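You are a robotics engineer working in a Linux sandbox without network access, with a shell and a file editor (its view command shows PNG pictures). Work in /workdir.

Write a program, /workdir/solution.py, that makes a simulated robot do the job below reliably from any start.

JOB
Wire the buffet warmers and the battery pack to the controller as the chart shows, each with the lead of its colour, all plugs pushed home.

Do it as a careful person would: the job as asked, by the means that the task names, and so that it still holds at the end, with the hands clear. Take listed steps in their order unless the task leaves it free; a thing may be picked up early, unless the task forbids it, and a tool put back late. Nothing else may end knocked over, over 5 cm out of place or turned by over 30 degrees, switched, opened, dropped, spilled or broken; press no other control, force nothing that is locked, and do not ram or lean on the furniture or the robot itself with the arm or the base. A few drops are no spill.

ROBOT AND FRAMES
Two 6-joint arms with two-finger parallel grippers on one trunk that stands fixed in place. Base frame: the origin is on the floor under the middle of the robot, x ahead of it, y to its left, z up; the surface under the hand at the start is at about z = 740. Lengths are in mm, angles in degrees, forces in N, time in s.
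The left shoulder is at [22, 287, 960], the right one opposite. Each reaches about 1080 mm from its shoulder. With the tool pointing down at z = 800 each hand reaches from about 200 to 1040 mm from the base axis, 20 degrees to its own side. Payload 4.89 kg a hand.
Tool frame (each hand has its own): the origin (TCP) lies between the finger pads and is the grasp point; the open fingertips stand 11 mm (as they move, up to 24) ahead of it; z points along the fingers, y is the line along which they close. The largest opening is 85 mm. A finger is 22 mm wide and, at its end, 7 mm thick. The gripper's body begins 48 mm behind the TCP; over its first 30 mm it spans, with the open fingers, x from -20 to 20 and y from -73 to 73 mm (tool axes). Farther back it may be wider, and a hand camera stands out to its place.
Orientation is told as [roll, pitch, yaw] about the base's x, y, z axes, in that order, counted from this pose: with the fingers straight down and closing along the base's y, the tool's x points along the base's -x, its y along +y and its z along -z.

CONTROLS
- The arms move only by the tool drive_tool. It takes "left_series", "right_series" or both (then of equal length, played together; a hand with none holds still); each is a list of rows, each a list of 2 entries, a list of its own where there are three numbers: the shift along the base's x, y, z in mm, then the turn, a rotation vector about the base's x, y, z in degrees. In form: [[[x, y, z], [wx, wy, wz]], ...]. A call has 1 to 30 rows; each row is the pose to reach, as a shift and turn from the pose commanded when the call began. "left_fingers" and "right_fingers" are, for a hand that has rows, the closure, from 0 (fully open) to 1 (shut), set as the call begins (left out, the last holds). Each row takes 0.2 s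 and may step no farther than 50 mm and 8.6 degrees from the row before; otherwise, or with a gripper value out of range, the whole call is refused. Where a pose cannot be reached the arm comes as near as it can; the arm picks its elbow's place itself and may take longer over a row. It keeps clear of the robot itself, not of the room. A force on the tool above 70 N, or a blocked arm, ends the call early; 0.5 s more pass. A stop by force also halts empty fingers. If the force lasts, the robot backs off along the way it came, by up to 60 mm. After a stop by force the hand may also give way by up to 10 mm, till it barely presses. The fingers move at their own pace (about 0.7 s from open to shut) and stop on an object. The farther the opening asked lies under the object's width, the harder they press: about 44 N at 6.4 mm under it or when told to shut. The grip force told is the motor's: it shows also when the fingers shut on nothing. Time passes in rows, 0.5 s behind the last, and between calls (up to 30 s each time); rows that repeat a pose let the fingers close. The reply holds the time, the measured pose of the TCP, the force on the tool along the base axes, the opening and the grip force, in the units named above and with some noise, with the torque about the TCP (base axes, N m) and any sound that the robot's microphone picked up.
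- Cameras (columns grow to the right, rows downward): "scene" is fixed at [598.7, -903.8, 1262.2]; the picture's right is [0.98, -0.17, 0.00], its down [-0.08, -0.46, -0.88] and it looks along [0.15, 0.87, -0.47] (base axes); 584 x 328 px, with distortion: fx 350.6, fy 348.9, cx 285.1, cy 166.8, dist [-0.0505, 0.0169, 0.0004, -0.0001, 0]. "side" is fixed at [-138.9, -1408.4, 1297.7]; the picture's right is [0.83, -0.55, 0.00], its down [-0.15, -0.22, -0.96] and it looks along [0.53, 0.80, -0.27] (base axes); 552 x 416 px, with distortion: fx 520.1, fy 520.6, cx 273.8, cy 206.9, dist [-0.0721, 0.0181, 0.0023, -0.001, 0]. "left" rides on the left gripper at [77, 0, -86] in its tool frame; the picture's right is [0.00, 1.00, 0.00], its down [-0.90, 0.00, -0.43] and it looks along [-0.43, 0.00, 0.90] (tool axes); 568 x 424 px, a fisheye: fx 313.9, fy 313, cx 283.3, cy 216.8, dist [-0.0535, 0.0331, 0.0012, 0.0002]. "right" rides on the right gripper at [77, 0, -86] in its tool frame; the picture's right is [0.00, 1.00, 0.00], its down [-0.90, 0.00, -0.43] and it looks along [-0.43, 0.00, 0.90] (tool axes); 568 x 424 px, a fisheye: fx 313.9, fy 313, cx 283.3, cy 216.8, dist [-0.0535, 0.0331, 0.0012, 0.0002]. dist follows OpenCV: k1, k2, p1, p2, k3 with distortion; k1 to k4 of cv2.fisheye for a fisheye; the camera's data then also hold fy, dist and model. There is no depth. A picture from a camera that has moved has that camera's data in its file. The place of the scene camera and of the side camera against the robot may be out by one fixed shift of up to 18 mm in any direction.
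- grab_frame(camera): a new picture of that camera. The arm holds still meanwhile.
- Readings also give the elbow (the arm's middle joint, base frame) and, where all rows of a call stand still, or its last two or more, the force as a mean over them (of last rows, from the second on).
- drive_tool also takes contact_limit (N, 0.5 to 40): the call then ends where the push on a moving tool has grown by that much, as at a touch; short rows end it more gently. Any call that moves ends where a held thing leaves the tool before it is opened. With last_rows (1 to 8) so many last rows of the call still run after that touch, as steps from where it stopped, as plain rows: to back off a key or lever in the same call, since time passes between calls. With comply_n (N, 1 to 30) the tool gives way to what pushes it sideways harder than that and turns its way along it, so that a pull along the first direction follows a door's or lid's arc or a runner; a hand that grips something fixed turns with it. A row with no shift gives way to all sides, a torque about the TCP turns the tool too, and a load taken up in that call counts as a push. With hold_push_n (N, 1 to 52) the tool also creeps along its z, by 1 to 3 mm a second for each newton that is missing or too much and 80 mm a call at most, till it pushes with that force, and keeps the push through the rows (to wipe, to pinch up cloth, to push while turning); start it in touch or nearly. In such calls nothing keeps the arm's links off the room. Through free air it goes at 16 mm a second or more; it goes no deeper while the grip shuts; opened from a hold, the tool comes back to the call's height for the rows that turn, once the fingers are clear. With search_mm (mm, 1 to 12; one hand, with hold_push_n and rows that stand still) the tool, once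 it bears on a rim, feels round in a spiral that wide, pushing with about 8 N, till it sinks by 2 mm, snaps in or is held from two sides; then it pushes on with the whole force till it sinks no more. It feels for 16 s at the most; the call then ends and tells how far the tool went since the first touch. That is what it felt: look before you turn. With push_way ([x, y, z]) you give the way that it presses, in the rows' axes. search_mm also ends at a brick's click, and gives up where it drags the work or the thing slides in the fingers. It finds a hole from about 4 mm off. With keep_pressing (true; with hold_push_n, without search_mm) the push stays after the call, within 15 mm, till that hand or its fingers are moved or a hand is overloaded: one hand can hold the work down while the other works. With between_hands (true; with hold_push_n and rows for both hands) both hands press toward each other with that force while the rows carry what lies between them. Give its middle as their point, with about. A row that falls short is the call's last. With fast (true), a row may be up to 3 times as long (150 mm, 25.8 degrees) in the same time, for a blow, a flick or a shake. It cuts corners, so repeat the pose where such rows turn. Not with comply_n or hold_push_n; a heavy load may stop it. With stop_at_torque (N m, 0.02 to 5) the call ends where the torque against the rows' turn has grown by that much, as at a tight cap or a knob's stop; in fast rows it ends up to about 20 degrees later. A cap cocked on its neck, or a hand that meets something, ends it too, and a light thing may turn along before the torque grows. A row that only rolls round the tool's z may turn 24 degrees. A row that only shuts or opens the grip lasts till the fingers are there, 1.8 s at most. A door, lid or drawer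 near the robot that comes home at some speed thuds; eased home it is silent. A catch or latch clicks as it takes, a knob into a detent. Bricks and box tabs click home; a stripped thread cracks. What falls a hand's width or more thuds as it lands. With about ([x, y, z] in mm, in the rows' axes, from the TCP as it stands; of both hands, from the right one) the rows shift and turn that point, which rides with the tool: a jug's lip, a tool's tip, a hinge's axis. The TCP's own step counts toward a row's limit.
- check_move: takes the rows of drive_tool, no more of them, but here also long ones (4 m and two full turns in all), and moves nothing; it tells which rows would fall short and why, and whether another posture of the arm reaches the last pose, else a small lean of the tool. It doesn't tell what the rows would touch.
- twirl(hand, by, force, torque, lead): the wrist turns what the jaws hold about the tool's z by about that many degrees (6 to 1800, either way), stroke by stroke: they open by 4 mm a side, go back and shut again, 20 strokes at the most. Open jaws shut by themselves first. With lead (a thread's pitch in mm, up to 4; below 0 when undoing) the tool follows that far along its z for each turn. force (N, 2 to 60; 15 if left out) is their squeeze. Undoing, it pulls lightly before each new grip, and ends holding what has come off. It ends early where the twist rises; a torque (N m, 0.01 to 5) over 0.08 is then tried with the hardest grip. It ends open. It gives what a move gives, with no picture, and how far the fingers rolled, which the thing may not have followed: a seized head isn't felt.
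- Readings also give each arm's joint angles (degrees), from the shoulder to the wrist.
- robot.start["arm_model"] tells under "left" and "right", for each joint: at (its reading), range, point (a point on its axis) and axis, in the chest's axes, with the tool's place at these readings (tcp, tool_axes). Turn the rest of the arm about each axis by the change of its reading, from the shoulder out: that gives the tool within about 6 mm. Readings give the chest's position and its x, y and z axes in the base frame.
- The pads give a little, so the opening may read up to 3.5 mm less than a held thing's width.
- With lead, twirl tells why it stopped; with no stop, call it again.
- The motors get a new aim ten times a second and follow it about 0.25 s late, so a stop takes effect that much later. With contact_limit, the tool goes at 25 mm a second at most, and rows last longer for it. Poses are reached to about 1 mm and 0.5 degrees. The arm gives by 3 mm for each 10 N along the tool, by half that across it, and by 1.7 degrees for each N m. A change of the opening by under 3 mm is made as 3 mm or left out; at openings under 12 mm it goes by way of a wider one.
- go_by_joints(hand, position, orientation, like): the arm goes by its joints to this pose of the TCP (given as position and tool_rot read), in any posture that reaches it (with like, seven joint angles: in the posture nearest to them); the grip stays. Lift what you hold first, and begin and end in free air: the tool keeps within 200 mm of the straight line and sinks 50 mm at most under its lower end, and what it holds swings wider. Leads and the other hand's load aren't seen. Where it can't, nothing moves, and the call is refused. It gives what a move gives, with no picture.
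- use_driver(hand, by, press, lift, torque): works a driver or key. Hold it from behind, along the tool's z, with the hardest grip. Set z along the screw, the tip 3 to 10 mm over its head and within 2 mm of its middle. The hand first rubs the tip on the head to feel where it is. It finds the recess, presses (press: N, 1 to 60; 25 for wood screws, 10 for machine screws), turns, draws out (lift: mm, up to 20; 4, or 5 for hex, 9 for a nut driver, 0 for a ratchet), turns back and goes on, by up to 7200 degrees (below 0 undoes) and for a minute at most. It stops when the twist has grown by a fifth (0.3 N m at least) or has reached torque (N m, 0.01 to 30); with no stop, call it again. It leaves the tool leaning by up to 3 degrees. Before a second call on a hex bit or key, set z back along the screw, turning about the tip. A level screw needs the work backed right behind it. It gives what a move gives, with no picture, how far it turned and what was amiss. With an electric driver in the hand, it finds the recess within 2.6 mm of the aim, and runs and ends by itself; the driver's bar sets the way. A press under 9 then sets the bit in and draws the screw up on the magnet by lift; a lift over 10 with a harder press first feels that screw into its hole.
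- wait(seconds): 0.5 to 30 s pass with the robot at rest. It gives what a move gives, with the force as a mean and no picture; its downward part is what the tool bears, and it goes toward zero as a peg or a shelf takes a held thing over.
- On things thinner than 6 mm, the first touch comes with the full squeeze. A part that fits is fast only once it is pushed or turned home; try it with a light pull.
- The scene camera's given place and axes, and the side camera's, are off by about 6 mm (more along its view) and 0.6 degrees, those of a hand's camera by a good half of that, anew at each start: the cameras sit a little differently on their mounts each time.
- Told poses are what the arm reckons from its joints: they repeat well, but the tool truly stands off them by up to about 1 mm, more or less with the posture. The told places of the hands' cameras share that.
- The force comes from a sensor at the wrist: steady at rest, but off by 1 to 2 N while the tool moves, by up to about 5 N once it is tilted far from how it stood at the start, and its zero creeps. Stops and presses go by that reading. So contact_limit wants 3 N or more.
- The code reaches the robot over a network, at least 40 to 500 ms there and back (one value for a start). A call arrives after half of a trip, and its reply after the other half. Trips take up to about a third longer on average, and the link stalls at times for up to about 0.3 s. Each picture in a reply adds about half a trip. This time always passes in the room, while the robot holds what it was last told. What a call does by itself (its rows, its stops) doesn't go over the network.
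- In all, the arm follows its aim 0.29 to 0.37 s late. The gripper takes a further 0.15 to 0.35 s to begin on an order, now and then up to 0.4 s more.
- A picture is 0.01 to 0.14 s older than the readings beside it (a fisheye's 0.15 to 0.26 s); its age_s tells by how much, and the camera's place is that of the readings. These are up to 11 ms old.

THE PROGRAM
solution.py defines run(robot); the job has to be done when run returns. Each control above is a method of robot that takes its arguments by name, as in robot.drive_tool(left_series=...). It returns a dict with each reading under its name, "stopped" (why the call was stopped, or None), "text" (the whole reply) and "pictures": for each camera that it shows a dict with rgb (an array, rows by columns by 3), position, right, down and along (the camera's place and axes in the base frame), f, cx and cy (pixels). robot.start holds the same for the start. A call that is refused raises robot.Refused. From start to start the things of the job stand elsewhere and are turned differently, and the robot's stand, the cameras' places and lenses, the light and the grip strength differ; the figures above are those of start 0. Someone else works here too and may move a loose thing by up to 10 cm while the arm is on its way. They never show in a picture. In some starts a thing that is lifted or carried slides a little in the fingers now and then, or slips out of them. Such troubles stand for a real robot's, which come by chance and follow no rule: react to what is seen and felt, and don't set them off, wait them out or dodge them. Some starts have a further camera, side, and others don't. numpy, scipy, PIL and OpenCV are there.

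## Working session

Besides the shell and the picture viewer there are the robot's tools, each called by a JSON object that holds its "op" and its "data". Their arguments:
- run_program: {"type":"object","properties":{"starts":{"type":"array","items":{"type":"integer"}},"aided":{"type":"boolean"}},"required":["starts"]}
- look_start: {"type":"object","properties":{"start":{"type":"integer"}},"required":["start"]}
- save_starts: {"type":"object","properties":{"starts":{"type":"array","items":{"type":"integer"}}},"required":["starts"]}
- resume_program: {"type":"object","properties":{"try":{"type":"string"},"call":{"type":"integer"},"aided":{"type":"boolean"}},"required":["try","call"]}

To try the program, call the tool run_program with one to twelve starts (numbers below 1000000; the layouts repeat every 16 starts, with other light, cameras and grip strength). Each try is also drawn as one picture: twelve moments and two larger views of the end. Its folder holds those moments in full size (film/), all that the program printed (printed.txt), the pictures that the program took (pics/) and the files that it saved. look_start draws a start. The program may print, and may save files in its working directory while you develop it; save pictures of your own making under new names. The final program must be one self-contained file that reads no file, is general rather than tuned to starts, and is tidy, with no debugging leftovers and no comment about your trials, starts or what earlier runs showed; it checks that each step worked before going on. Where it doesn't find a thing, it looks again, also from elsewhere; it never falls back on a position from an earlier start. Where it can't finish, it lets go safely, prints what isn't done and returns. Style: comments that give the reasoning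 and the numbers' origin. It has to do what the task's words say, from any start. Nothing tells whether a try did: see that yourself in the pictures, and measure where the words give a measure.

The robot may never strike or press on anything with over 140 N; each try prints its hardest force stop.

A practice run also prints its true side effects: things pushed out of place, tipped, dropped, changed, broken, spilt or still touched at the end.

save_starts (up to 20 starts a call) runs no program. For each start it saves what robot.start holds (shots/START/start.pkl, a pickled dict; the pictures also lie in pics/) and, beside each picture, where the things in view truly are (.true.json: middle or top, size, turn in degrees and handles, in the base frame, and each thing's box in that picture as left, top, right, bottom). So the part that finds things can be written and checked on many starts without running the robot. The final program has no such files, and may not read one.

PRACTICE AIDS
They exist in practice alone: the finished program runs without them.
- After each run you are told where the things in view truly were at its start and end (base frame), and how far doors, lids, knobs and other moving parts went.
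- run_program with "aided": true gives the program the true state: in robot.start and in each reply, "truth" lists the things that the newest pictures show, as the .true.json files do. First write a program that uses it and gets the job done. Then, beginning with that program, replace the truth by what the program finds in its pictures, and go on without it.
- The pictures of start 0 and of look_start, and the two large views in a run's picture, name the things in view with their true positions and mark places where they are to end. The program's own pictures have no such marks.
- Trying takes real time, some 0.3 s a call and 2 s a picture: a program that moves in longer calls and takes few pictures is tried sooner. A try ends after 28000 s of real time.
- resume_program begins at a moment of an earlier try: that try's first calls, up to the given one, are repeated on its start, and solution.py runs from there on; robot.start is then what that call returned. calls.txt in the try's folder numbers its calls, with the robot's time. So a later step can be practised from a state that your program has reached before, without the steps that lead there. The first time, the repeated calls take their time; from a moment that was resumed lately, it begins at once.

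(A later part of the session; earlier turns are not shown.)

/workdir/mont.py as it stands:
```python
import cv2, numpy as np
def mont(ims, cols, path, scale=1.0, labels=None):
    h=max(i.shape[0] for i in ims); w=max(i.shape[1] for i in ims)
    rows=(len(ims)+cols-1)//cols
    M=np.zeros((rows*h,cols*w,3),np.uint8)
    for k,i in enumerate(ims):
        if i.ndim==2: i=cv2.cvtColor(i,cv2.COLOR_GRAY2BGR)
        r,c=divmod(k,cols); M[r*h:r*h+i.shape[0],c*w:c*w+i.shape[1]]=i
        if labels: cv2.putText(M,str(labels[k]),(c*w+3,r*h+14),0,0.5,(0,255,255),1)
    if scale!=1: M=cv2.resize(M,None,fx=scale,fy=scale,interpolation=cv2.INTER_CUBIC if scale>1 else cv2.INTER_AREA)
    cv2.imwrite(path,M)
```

```bash
cd /workdir; mkdir -p src; cat > src/base0.py <<'E'
import numpy as np, cv2, pickle, time
from scipy.spatial.transform import Rotation as Rot
R0=np.diag([-1.,1.,-1.])
def rot(yaw=0,tilt=0,roll=0):
    # heading yaw; tool leans forward by tilt; roll about heading
    return Rot.from_euler('ZXY',[yaw,roll,-tilt],degrees=True).as_matrix()@R0
class Rig:
    def __init__(s,robot):
        s.r=robot; s.last=robot.start; s.cmd={}; s.log=[]
        for h in('left','right'): s.cmd[h]=s.pose(h)
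    def pose(s,h):
        return np.array(s.last[h+'_position'],float), Rot.from_euler('xyz',s.last[h+'_tool_rot'],degrees=True).as_matrix()@R0
    def rows(s,h,p,R,n):
        p0,Ra=s.cmd[h]; w=Rot.from_matrix(R@Ra.T).as_rotvec(degrees=True)
        return [[((p-p0)*k/n).tolist(),(w*k/n).tolist()] for k in range(1,n+1)]
    def move(s,h,p=None,R=None,step=45,fingers=None,nmin=1,hold=0,**kw):
        p0,Ra=s.cmd[h]
        p=p0 if p is None else np.array(p,float); R=Ra if R is None else R
        w=Rot.from_matrix(R@Ra.T).as_rotvec(degrees=True)
        n=max(nmin,int(np.ceil(max(np.linalg.norm(p-p0)/step,np.linalg.norm(w)/8))))
        if n+hold>30:
            s.move(h,(p+p0)/2,Rot.from_rotvec(w/2,degrees=True).as_matrix()@Ra,step,fingers,**kw)
            return s.move(h,p,R,step,None,1,hold,**kw)
        rows=s.rows(h,p,R,n); rows+= [rows[-1]]*hold
        a={h+'_series':rows}
        if fingers is not None: a[h+'_fingers']=fingers
        s.last=s.r.drive_tool(**a,**kw)
        s.cmd[h]=(p,R) if not s.last['stopped'] and 'hold_push_n' not in kw else s.pose(h)
        L=s.last
        print('mv',h,np.round(p,1),'->',L[h+'_position'],L[h+'_tool_rot'],'F',L[h+'_contact_force'],'T',L[h+'_wrist_torque'],'w',L[h+'_gripper_width'],L[h+'_grasp_force'],'q',L[h+'_joint angles'],L['stopped'],list(L.get('pictures',{})),'t',L['t'], [l for l in L['text'].split('\n') if not l.startswith(('left_','right_','t:','chest'))])
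        return L
    def snap(s,c):
        L=s.r.grab_frame(camera=c)
        s.log.append(L)
        return L
E
cat src/base0.py - > solution.py <<'E'
def run(robot):
    g=Rig(robot)
    print(robot.start['truth'])
    g.move('left',[720,180,900],rot(0,0)); L=g.snap('left'); print(L['text'],L.keys())
    g.move('left',[707,175,800],rot(-73,20)); g.snap('left')
    g.move('left',[707,175,800],rot(-73,20),fingers=0.65,nmin=4); g.snap('left')
    g.move('left',[707,175,800],rot(-73,20),fingers=0.84,nmin=4); g.snap('left')
    g.move('left',[727,175,790],rot(0,0),fingers=0.0,nmin=4); g.snap('left')
    g.move('left',[760,250,880],rot(0,30)); g.snap('left')
    g.move('left',[760,0,880],rot(0,30)); g.snap('left')
    g.move('left',[830,0,810],rot(0,20)); g.snap('left'); g.snap('scene')
    g.move('left',[760,0,1050],rot(0,50)); g.snap('left')
    g.move('left',[600,250,1050],rot(0,0))
    g.move('right',[760,-250,880],rot(0,30)); g.snap('right')
    g.move('right',[760,-450,880],rot(0,30)); g.snap('right')
    g.move('right',[900,-400,1000],rot(0,0)); g.snap('right')
    g.move('right',[820,-330,810],rot(0,20)); g.snap('right');g.snap('scene');g.snap('side')
    pickle.dump(g.log,open('log.pkl','wb'))
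E
```

```text
(no output)
```

{"op": "run_program", "data": {"starts": [0], "aided": true}}

```text
start 0: the program ran to its end; ended at 32 s after 30 calls; force stops 0; side effects: none; picture: runs/003_start0/film.png
truly, at the start (base frame, mm): red lead middle [657.0, -436.0, 743.0]; red plug middle [672.0, -291.0, 747.0], turned 22.0 degrees; red plug middle [712.0, -301.0, 747.0], turned 62.0 degrees; blue lead middle [687.0, 319.0, 743.0]; blue plug middle [707.0, 175.0, 747.0], turned 93.0 degrees; blue plug middle [747.0, 187.0, 747.0], turned 97.0 degrees; yellow lead middle [814.0, 118.0, 743.0]; yellow plug middle [805.0, -49.0, 747.0], turned 82.0 degrees; yellow plug middle [847.0, -46.0, 747.0], turned 122.0 degrees; green lead middle [735.0, -79.0, 743.0]; green plug middle [700.0, 31.0, 747.0], turned 132.0 degrees; green plug middle [741.0, 41.0, 747.0], turned 104.0 degrees; white lead middle [770.0, -287.0, 743.0]; white plug middle [772.0, -118.0, 747.0], turned -128.0 degrees; white plug middle [809.0, -138.0, 747.0], turned 40.0 degrees; battery pack middle [897.0, -487.0, 791.0], turned -79.0 degrees
truly, at the end (base frame, mm): red lead middle [657.0, -436.0, 743.0]; red plug middle [672.0, -291.0, 747.0], turned 22.0 degrees; red plug middle [712.0, -301.0, 747.0], turned 62.0 degrees; blue lead middle [687.0, 319.0, 743.0]; blue plug middle [707.0, 175.0, 747.0], turned 93.0 degrees; blue plug middle [747.0, 187.0, 747.0], turned 97.0 degrees; yellow lead middle [814.0, 118.0, 743.0]; yellow plug middle [805.0, -49.0, 747.0], turned 82.0 degrees; yellow plug middle [847.0, -46.0, 747.0], turned 122.0 degrees; green lead middle [735.0, -79.0, 743.0]; green plug middle [700.0, 31.0, 747.0], turned 132.0 degrees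; green plug middle [741.0, 41.0, 747.0], turned 104.0 degrees; white lead middle [770.0, -287.0, 743.0]; white plug middle [772.0, -118.0, 747.0], turned -128.0 degrees; white plug middle [809.0, -138.0, 747.0], turned 40.0 degrees; egg warmer middle [919.0, -354.0, 781.0], turned -95.0 degrees
. 175. 790.] -> [727.6, 175.4, 789.8] [0.0, 0.1, 0.2] F [-0.1, 0.0, -0.5] T [0.0, -0.02, 0.03] w 85.2 0.1 q [9.2, 42.8, 0.0, 85.0, 127.7, 89.9, 9.4] None [] t 12.2 ["left joints allow a turn about the tool's z of: [180.0, -160.0]"]
mv left [760. 250. 880.] -> [760.4, 249.9, 880.8] [-0.1, -29.9, 0.0] F [-0.1, -0.8, -1.0] T [0.1, -0.11, 0.06] w 85.2 0.0 q [3.5, 32.2, 0.0, 103.1, 165.2, 91.7, 3.1] None [] t 14.1 ["left joints allow a turn about the tool's z of: [170.0, -170.0]"]
mv left [760.   0. 880.] -> [760.2, -0.1, 879.8] [0.0, -29.8, 0.0] F [-0.2, 0.1, -1.0] T [0.0, -0.14, 0.02] w 85.2 0.0 q [25.1, 43.6, 0.0, 81.3, 152.3, 102.3, 22.2] None [] t 16.3 ["left joints allow a turn about the tool's z of: [190.0, -150.0]"]
mv left [830.   0. 810.] -> [830.2, 0.1, 810.8] [0.2, -20.0, 0.1] F [-0.1, 0.2, -0.4] T [-0.03, -0.07, -0.01] w 85.2 0.0 q [21.9, 56.7, 0.0, 61.7, 137.0, 97.5, 20.8] None [] t 17.8 ["left joints allow a turn about the tool's z of: [190.0, -150.0]"]
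mv left [ 760.    0. 1050.] -> [759.9, 0.4, 1050.2] [-0.1, -49.9, 0.1] F [-0.6, -0.9, -0.8] T [0.08, -0.19, 0.12] w 85.2 0.2 q [27.5, 33.4, 0.0, 84.2, 164.1, 110.6, 18.6] None [] t 20.0 ["left joints allow a turn about the tool's z of: [190.0, -150.0]"]
mv left [ 600.  250. 1050.] -> [599.9, 250.1, 1049.6] [0.0, 0.0, 0.0] F [0.1, -0.3, -0.9] T [0.07, -0.01, 0.01] w 85.2 0.1 q [3.8, 9.2, 0.0, 93.8, 103.0, 90.0, 3.7] None [] t 22.3 ["left joints allow a turn about the tool's z of: [170.0, -170.0]"]
mv right [ 760. -250.  880.] -> [759.6, -250.0, 880.0] [-0.2, -30.0, -0.1] F [1.1, 0.6, -0.1] T [-0.12, 0.09, -0.03] w 85.2 0.1 q [3.6, 32.3, 0.0, 103.3, 165.4, 92.1, 3.2] None [] t 24.4 ["right joints allow a turn about the tool's z of: [170.0, -170.0]"]
mv right [ 760. -450.  880.] -> [760.6, -448.9, 880.2] [-0.1, -30.1, -0.1] F [0.7, 0.2, -0.5] T [-0.08, 0.02, 0.0] w 85.2 0.2 q [-16.2, 29.8, 0.0, 107.5, 166.4, 82.2, -14.0] None [] t 27.2 ["right joints allow a turn about the tool's z of: [190.0, -160.0]"]
mv right [ 900. -400. 1000.] -> [900.3, -398.5, 999.4] [0.1, 0.1, -0.1] F [0.1, 0.3, -0.3] T [-0.05, 0.01, 0.01] w 85.2 0.1 q [-7.7, 52.8, 0.0, 33.6, 86.3, 89.9, -7.6] None [] t 29.2 ["right joints allow a turn about the tool's z of: [180.0, -160.0]"]
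mv right [ 820. -330.  810.] -> [820.9, -330.8, 810.1] [-0.1, -19.9, -0.2] F [0.5, 0.4, 0.2] T [-0.09, 0.07, 0.0] w 85.2 0.1 q [-3.8, 43.0, 0.0, 89.9, 152.8, 88.8, -3.4] None [] t 32.0 ["right joints allow a turn about the tool's z of: [170.0, -170.0]"]
```

```bash
cd /workdir; ls runs/003_start0 runs/003_start0/pics; cut -c1-600 runs/003_start0/printed.txt | head -40; cat runs/003_start0/calls.txt | head; python3 -c "
from mont import *
import glob
fs=[f for f in sorted(glob.glob('runs/003_start0/pics/*.png')) if '000_' not in f]
print(fs)
ims=[cv2.imread(f) for f in fs]
ims=[cv2.rotate(i,cv2.ROTATE_180) if 'left' in f or 'right' in f else i for i,f in zip(ims,fs)]
mont(ims[:9],3,'v/a.png');mont(ims[9:],3,'v/b.png')
"
```

```text
runs/003_start0:
calls.txt
film
film.png
log.pkl
pics
printed.txt
solution.py

runs/003_start0/pics:
000_left.json
000_left.png
000_right.json
000_right.png
000_scene.json
000_scene.png
000_side.json
000_side.png
002_left.json
002_left.png
004_left.json
004_left.png
007_left.json
007_left.png
009_left.json
009_left.png
012_left.json
012_left.png
014_left.json
014_left.png
016_left.json
016_left.png
019_left.json
019_left.png
020_scene.json
020_scene.png
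022_left.json
022_left.png
026_right.json
026_right.png
028_right.json
028_right.png
030_right.json
030_right.png
033_right.json
033_right.png
034_scene.json
034_scene.png
035_side.json
035_side.png
[{'name': 'red lead', 'centre': [657.0, -436.0, 743.0], 'corners': [[707.0, -323.0, 747.0], [666.0, -313.0, 747.0], [616.0, -532.0, 742.0], [648.0, -539.0, 742.0]], 'top_z': 747.0}, {'name': 'red plug', 'centre': [672.0, -291.0, 747.0], 'size': [14.0, 14.0, 50.0], 'yaw': 22.0, 'tilt': 90, 'foot_top_z': [740.0, 754.0]}, {'name': 'red plug', 'centre': [712.0, -301.0, 747.0], 'size': [14.0, 14.0, 50.0], 'yaw': 62.0, 'tilt': 90, 'foot_top_z': [740.0, 754.0]}, {'name': 'blue lead', 'centre': [687.0, 319.0, 743.0], 'corners': [[741.0, 209.0, 747.0], [671.0, 428.0, 742.0], [643.0, 418.0, 742.0], [700
mv left [720. 180. 900.] -> [719.4, 180.4, 900.4] [0.0, 0.2, 0.0] F [-0.1, -0.1, 0.3] T [0.02, -0.02, 0.01] w 85.2 0.1 q [8.9, 33.8, 0.0, 82.0, 115.6, 89.9, 8.9] None [] t 1.9 ["left joints allow a turn about the tool's z of: [180.0, -160.0]"]
taken dict_keys(['stopped', 'text', 'taken', 'truth', 'pictures'])
mv left [707. 175. 800.] -> [707.3, 175.2, 799.9] [-0.1, -19.9, -73.1] F [-0.1, -0.6, 0.8] T [0.11, -0.01, 0.01] w 85.2 0.1 q [2.9, 37.6, 0.0, 98.3, 142.8, 71.3, -69.0] None [] t 5.0 ["left joints allow a turn about the tool's z of: [100.0, -240.0]"]
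mv left [707. 175. 800.] -> [707.4, 175.2, 799.9] [-0.1, -19.9, -73.0] F [0.3, -0.4, 0.6] T [0.07, 0.04, -0.01] w 30.0 0.1 q [2.9, 37.6, 0.0, 98.3, 142.8, 71.3, -69.0] None [] t 7.4 ["left joints allow a turn about the tool's z of: [100.0, -240.0]"]
mv left [707. 175. 800.] -> [707.4, 175.2, 799.9] [-0.1, -19.9, -73.0] F [0.4, -0.2, 0.6] T [0.06, 0.05, -0.01] w 14.0 0.0 q [2.9, 37.6, 0.0, 98.3, 142.8, 71.3, -69.0] None [] t 9.3 ["left joints allow a turn about the tool's z of: [100.0, -240.0]"]
mv left [727. 175. 790.] -> [727.6, 175.4, 789.8] [0.0, 0.1, 0.2] F [-0.1, 0.0, -0.5] T [0.0, -0.02, 0.03] w 85.2 0.1 q [9.2, 42.8, 0.0, 85.0, 127.7, 89.9, 9.4] None [] t 12.2 ["left joints allow a turn about the tool's z of: [180.0, -160.0]"]
mv left [760. 250. 880.] -> [760.4, 249.9, 880.8] [-0.1, -29.9, 0.0] F [-0.1, -0.8, -1.0] T [0.1, -0.11, 0.06] w 85.2 0.0 q [3.5, 32.2, 0.0, 103.1, 165.2, 91.7, 3.1] None [] t 14.1 ["left joints allow a turn about the tool's z of: [170.0, -170.0]"]
mv left [760.   0. 880.] -> [760.2, -0.1, 879.8] [0.0, -29.8, 0.0] F [-0.2, 0.1, -1.0] T [0.0, -0.14, 0.02] w 85.2 0.0 q [25.1, 43.6, 0.0, 81.3, 152.3, 102.3, 22.2] None [] t 16.3 ["left joints allow a turn about the tool's z of: [190.0, -150.0]"]
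mv left [830.   0. 810.] -> [830.2, 0.1, 810.8] [0.2, -20.0, 0.1] F [-0.1, 0.2, -0.4] T [-0.03, -0.07, -0.01] w 85.2 0.0 q [21.9, 56.7, 0.0, 61.7, 137.0, 97.5, 20.8] None [] t 17.8 ["left joints allow a turn about the tool's z of: [190.0, -150.0]"]
mv left [ 760.    0. 1050.] -> [759.9, 0.4, 1050.2] [-0.1, -49.9, 0.1] F [-0.6, -0.9, -0.8] T [0.08, -0.19, 0.12] w 85.2 0.2 q [27.5, 33.4, 0.0, 84.2, 164.1, 110.6, 18.6] None [] t 20.0 ["left joints allow a turn about the tool's z of: [190.0, -150.0]"]
mv left [ 600.  250. 1050.] -> [599.9, 250.1, 1049.6] [0.0, 0.0, 0.0] F [0.1, -0.3, -0.9] T [0.07, -0.01, 0.01] w 85.2 0.1 q [3.8, 9.2, 0.0, 93.8, 103.0, 90.0, 3.7] None [] t 22.3 ["left joints allow a turn about the tool's z of: [170.0, -170.0]"]
mv right [ 760. -250.  880.] -> [759.6, -250.0, 880.0] [-0.2, -30.0, -0.1] F [1.1, 0.6, -0.1] T [-0.12, 0.09, -0.03] w 85.2 0.1 q [3.6, 32.3, 0.0, 103.3, 165.4, 92.1, 3.2] None [] t 24.4 ["right joints allow a turn about the tool's z of: [170.0, -170.0]"]
mv right [ 760. -450.  880.] -> [760.6, -448.9, 880.2] [-0.1, -30.1, -0.1] F [0.7, 0.2, -0.5] T [-0.08, 0.02, 0.0] w 85.2 0.2 q [-16.2, 29.8, 0.0, 107.5, 166.4, 82.2, -14.0] None [] t 27.2 ["right joints allow a turn about the tool's z of: [190.0, -160.0]"]
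mv right [ 900. -400. 1000.] -> [900.3, -398.5, 999.4] [0.1, 0.1, -0.1] F [0.1, 0.3, -0.3] T [-0.05, 0.01, 0.01] w 85.2 0.1 q [-7.7, 52.8, 0.0, 33.6, 86.3, 89.9, -7.6] None [] t 29.2 ["right joints allow a turn about the tool's z of: [180.0, -160.0]"]
mv right [ 820. -330.  810.] -> [820.9, -330.8, 810.1] [-0.1, -19.9, -0.2] F [0.5, 0.4, 0.2] T [-0.09, 0.07, 0.0] w 85.2 0.1 q [-3.8, 43.0, 0.0, 89.9, 152.8, 88.8, -3.4] None [] t 32.0 ["right joints allow a turn about the tool's z of: [170.0, -170.0]"]
1 1.9 s drive_tool
2 2.2 s grab_frame
3 5.0 s drive_tool
4 5.1 s grab_frame
5 7.4 s drive_tool
6 7.5 s grab_frame
7 9.3 s drive_tool
8 9.4 s grab_frame
9 12.2 s drive_tool
10 12.3 s grab_frame
['runs/003_start0/pics/002_left.png', 'runs/003_start0/pics/004_left.png', 'runs/003_start0/pics/007_left.png', 'runs/003_start0/pics/009_left.png', 'runs/003_start0/pics/012_left.png', 'runs/003_start0/pics/014_left.png', 'runs/003_start0/pics/016_left.png', 'runs/003_start0/pics/019_left.png', 'runs/003_start0/pics/020_scene.png', 'runs/003_start0/pics/022_left.png', 'runs/003_start0/pics/026_right.png', 'runs/003_start0/pics/028_right.png', 'runs/003_start0/pics/030_right.png', 'runs/003_start0/pics/033_right.png', 'runs/003_start0/pics/034_scene.png', 'runs/003_start0/pics/035_side.png']
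```

View /workdir/v/a.png

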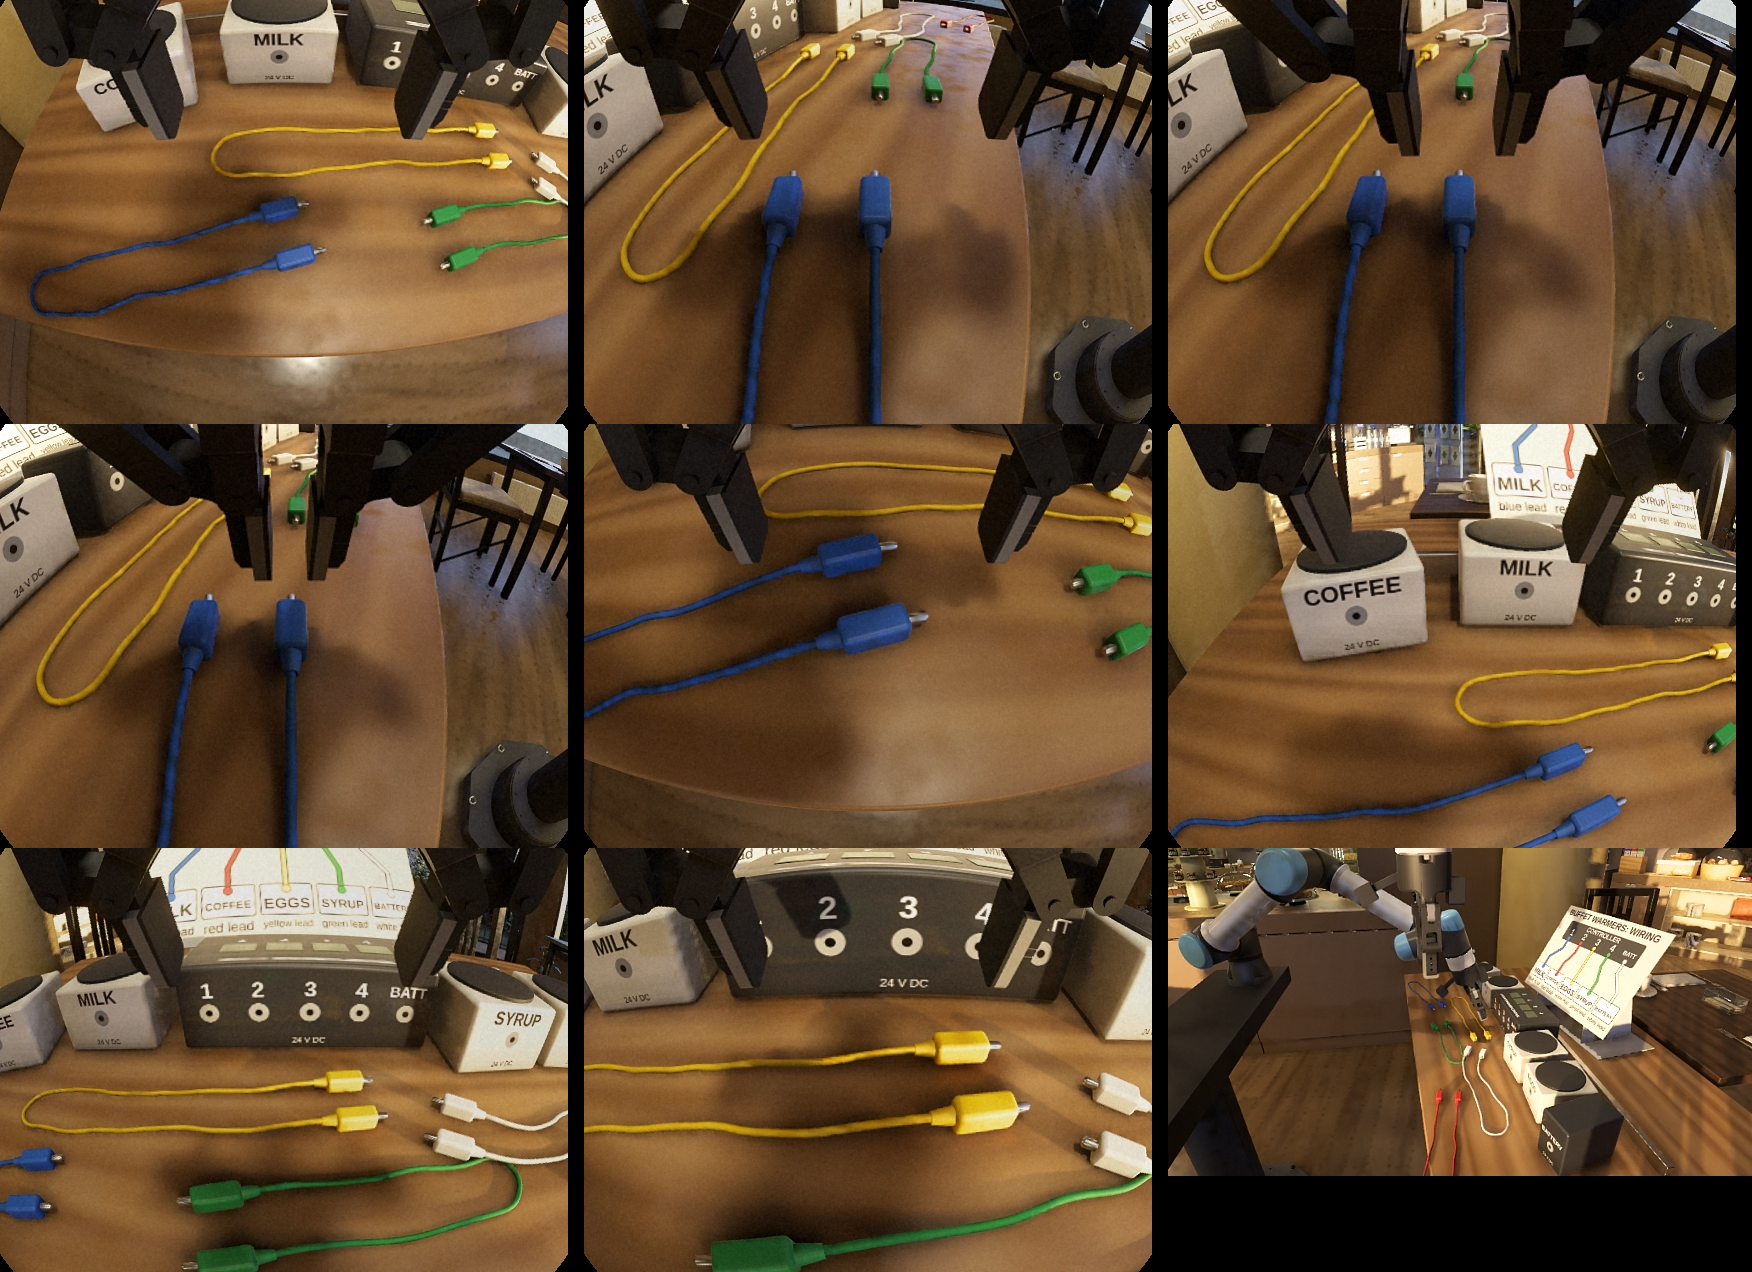

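View /workdir/v/b.png

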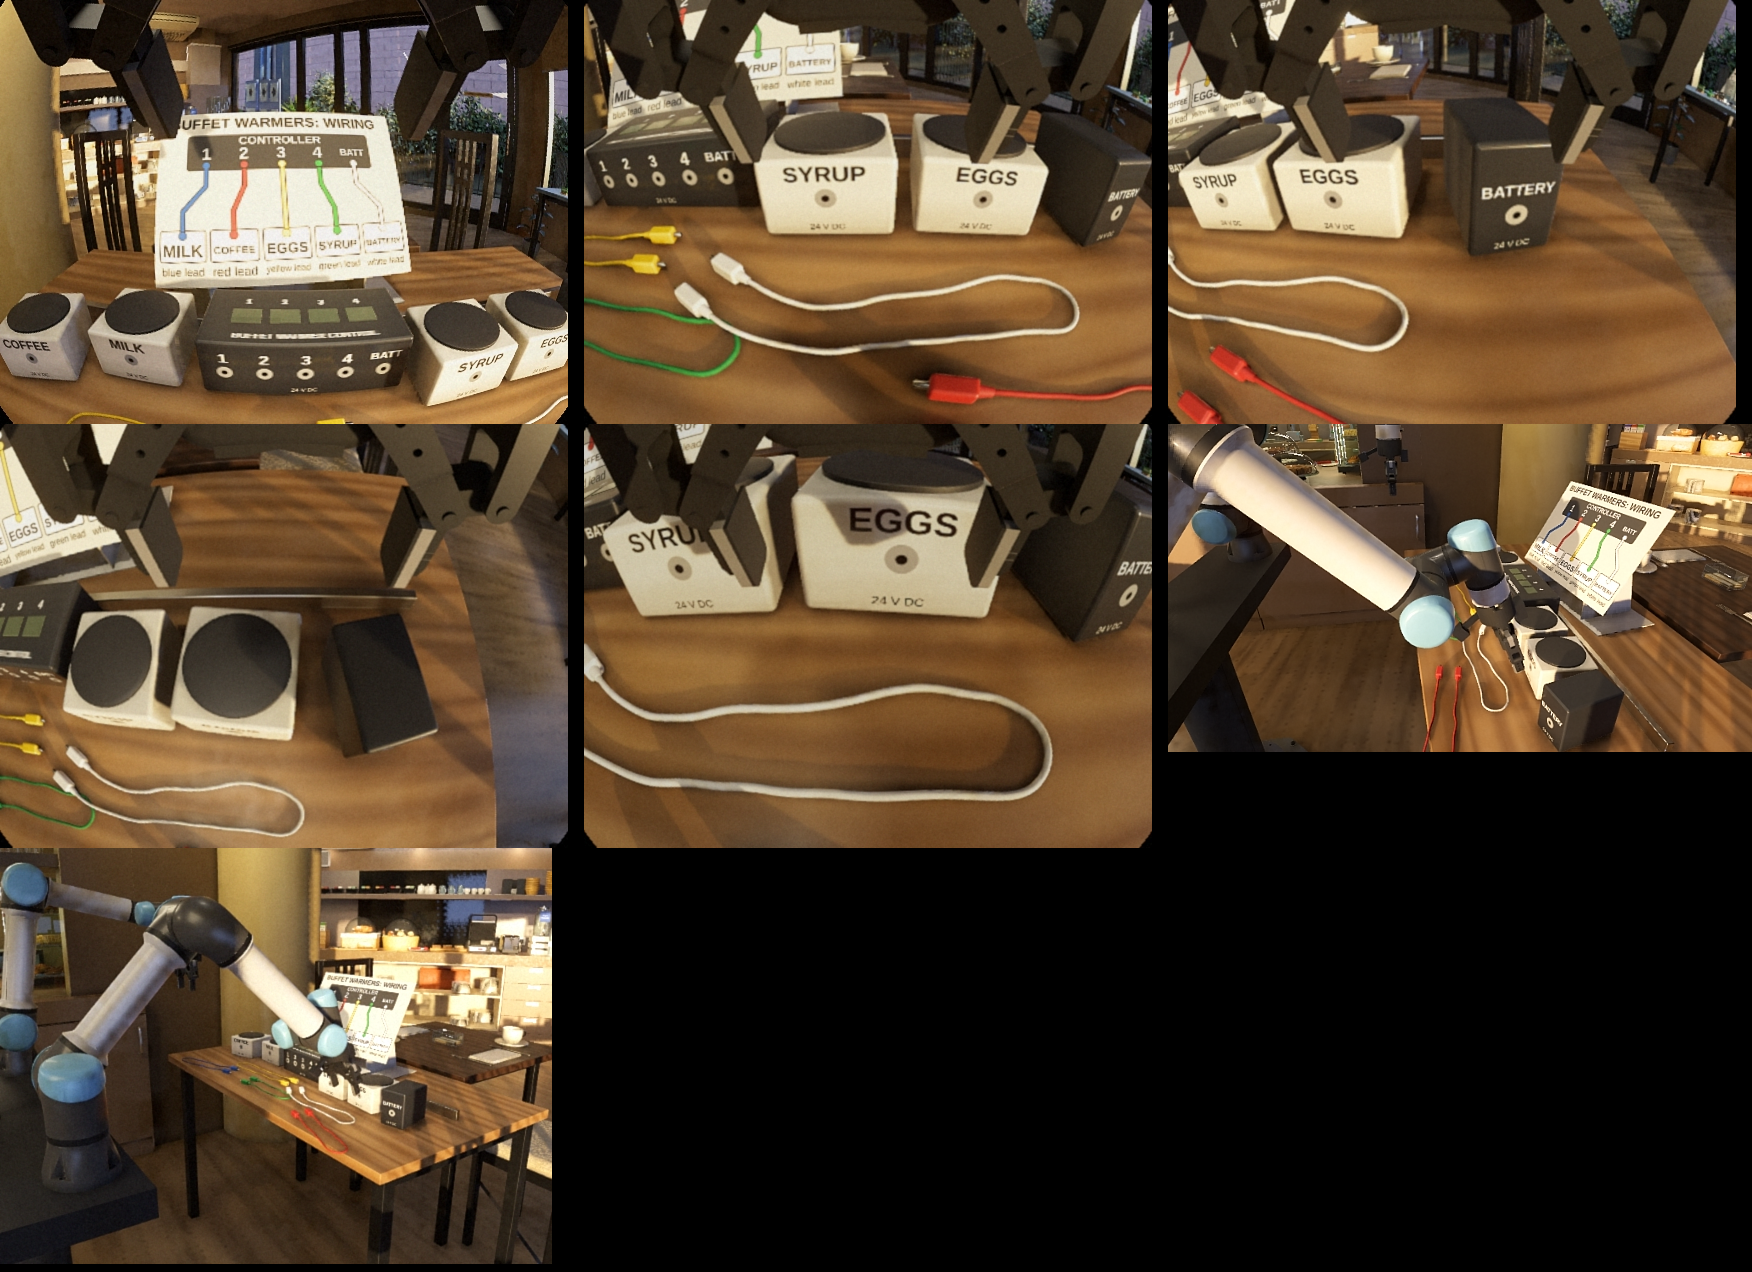

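```bash
cd /workdir; cat > src/cam0.py <<'E'
import numpy as np, cv2, json
class Cam:
    def __init__(s,d):
        s.rgb=np.asarray(d['rgb']); s.p=np.array(d['position'],float)
        M=np.array([d['right'],d['down'],d['along']],float).T
        u,_,vt=np.linalg.svd(M); s.R=u@vt
        s.f=np.array([d['f'],d.get('fy',d['f'])]); s.c=np.array([d['cx'],d['cy']]); s.k=d.get('dist',[0]*5); s.model=d.get('model')
    def project(s,P):
        q=(np.asarray(P,float)-s.p)@s.R
        if s.model=='fisheye':
            r=np.hypot(q[...,0],q[...,1])+1e-9; t=np.arctan2(r,q[...,2]); t2=t*t; k=s.k
            d=t*(1+t2*(k[0]+t2*(k[1]+t2*(k[2]+t2*k[3]))))
            return q[...,:2]*(d/r)[...,None]*s.f+s.c
        x=q[...,0]/q[...,2]; y=q[...,1]/q[...,2]; r2=x*x+y*y; k=s.k
        g=1+r2*(k[0]+r2*(k[1]+r2*k[4]))
        return np.stack([x*g+2*k[2]*x*y+k[3]*(r2+2*x*x),y*g+k[2]*(r2+2*y*y)+2*k[3]*x*y],-1)*s.f+s.c
    def ray(s,uv):
        m=(np.asarray(uv,float)-s.c)/s.f; d=np.linalg.norm(m,axis=-1)+1e-12; t=d.copy(); k=s.k
        for _ in range(12):
            t2=t*t; t=d/(1+t2*(k[0]+t2*(k[1]+t2*(k[2]+t2*k[3]))))
        v=np.concatenate([m*(np.sin(t)/d)[...,None],np.cos(t)[...,None]],-1)
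        return v@s.R.T
    def sample(s,P,img=None):
        uv=s.project(P).astype(np.float32)
        return cv2.remap(s.rgb if img is None else img,uv[...,0],uv[...,1],cv2.INTER_CUBIC)
def load(f):
    d=json.load(open(f[:-4]+'.json')); d['rgb']=cv2.imread(f)[...,::-1].copy(); return Cam(d)
def tri(cams,uvs):
    A=0;b=0
    for c,uv in zip(cams,uvs):
        r=c.ray(np.array(uv,float)); M=np.eye(3)-np.outer(r,r); A=A+M; b=b+M@c.p
    P=np.linalg.solve(A,b); return P,[np.round(c.project(P)-uv,1) for c,uv in zip(cams,uvs)]
def plane(o,a,b,ra,rb,res):
    A,B=np.meshgrid(np.arange(ra[0],ra[1],res),np.arange(rb[0],rb[1],res))
    return np.array(o,float)+A[...,None]*np.array(a,float)+B[...,None]*np.array(b,float)
def grid(im,step):
    im=np.ascontiguousarray(im[...,::-1]); 
    im[::step,::4]=(255,255,0); im[::4,::step]=(255,255,0); return im
E
cat > t1.py <<'E'
import sys; sys.path.insert(0,'src')
from cam0 import *; from mont import *
D='runs/003_start0/pics/'
c12=load(D+'012_left.png'); c4=load(D+'004_left.png'); c19=load(D+'019_left.png'); c16=load(D+'016_left.png'); c22=load(D+'022_left.png')
a=np.radians(-73); d=np.array([np.cos(a),np.sin(a),0]); n=np.array([d[1],-d[0],0])
ims=[grid(c.sample(plane([707,175,z],d,n,(-40,40),(-20,20),0.1)),50) for c in (c12,c4) for z in (747,754)]
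f=lambda x,y:(567-x,423-y)
print(tri([c16,c19,c22],[f(310,1012-848),f(907-584,942-848),f(305,374)]))
print(tri([c16,c19,c22],[f(258,1012-848),f(830-584,943-848),f(264,374)]))
c26=load(D+'026_right.png');c28=load(D+'028_right.png');c33=load(D+'033_right.png')
print(tri([c26,c28,c33],[f(970-584,199),f(1333-1168,199),f(901-584,559-424)]))
print(tri([c26,c28,c33],[f(1116-584,214),f(1516-1168,214),f(1128-584,595-424)]))
mont(ims,2,'v/a.png')
E
python3 t1.py
```

```text
(array([889.76016617, -23.04784873, 794.80106634]), [array([-0.2, -0.1]), array([-1.3, -0.1]), array([0.8, 0.1])])
(array([890.07627916,  21.08608277, 794.39809015]), [array([-0.9, -0.4]), array([0.5, 0.5]), array([0.4, 0. ])])
(array([ 873.71603835, -344.36603822,  769.61389848]), [array([-3.9,  0.7]), array([-1.8, -0.8]), array([8.6, 0.3])])
(array([ 840.22986109, -497.52177155,  776.52810089]), [array([-0.6,  1.5]), array([ 0.1, -2. ]), array([0.9, 0.1])])
```

View /workdir/v/a.png

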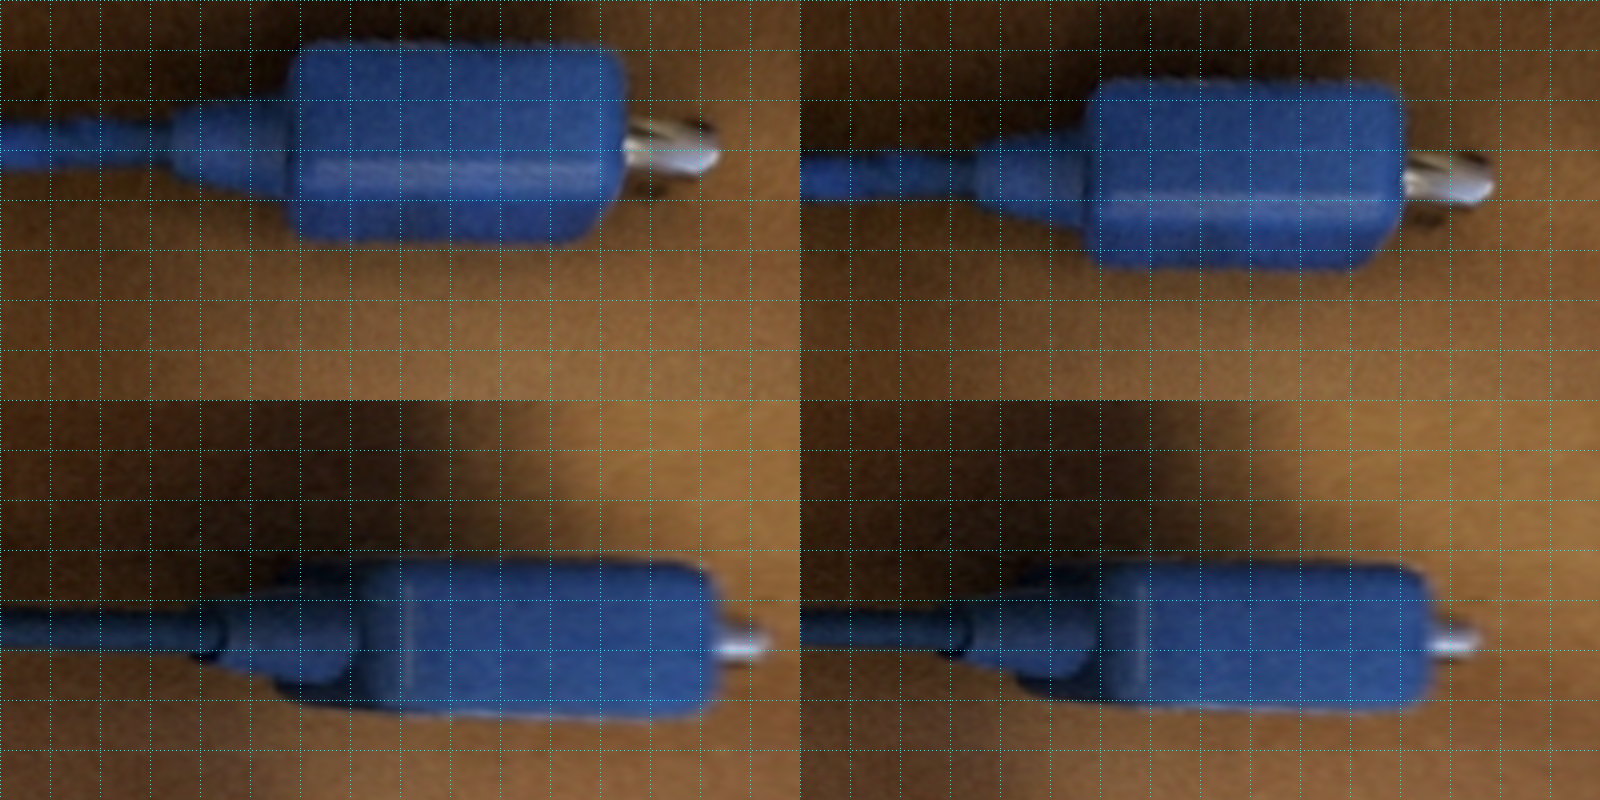

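```bash
cd /workdir; cat src/base0.py - > solution.py <<'E'
def run(robot):
    g=Rig(robot)
    for h,s in (('left',1),('right',-1)):
        o='right' if h=='left' else 'left'
        g.move(o,[550,-s*420,1080],rot(0,0))
        for p,R,f in [([760,s*60,1060],rot(0,55),0),([720,s*200,1000],rot(0,35),0),([720,s*330,900],rot(0,35),0),([720,s*30,900],rot(0,35),0),([720,s*30,900],rot(0,35),0.84),
                    ([780,s*120,930],rot(-s*70,10),0),([780,s*120,930],rot(-s*70,10),0.84),([780,s*120,930],rot(0,0),0),([780,s*120,930],rot(s*70,10),0),([780,s*120,930],rot(0,20,25),0),([780,s*120,930],rot(0,20,-25),0)]:
            g.move(h,p,R,fingers=f,hold=3,nmin=4); g.snap(h)
        g.move(h,[550,s*420,1080],rot(0,0))
    pickle.dump(g.log,open('log.pkl','wb'))
E
python3 - <<'E'
import re
for f in ('src/base0.py','solution.py'):
    s=open(f).read()
    s=s.replace("        s.log.append(L)\n","        if c in s.cmd: L['pose']=s.pose(c); L['width']=s.last[c+'_gripper_width']\n        s.log.append(L)\n")
    s=s.replace("'t:','chest'))","'t:','chest','left joints','right joints'))")
    open(f,'w').write(s)
E
```

```text
(no output)
```

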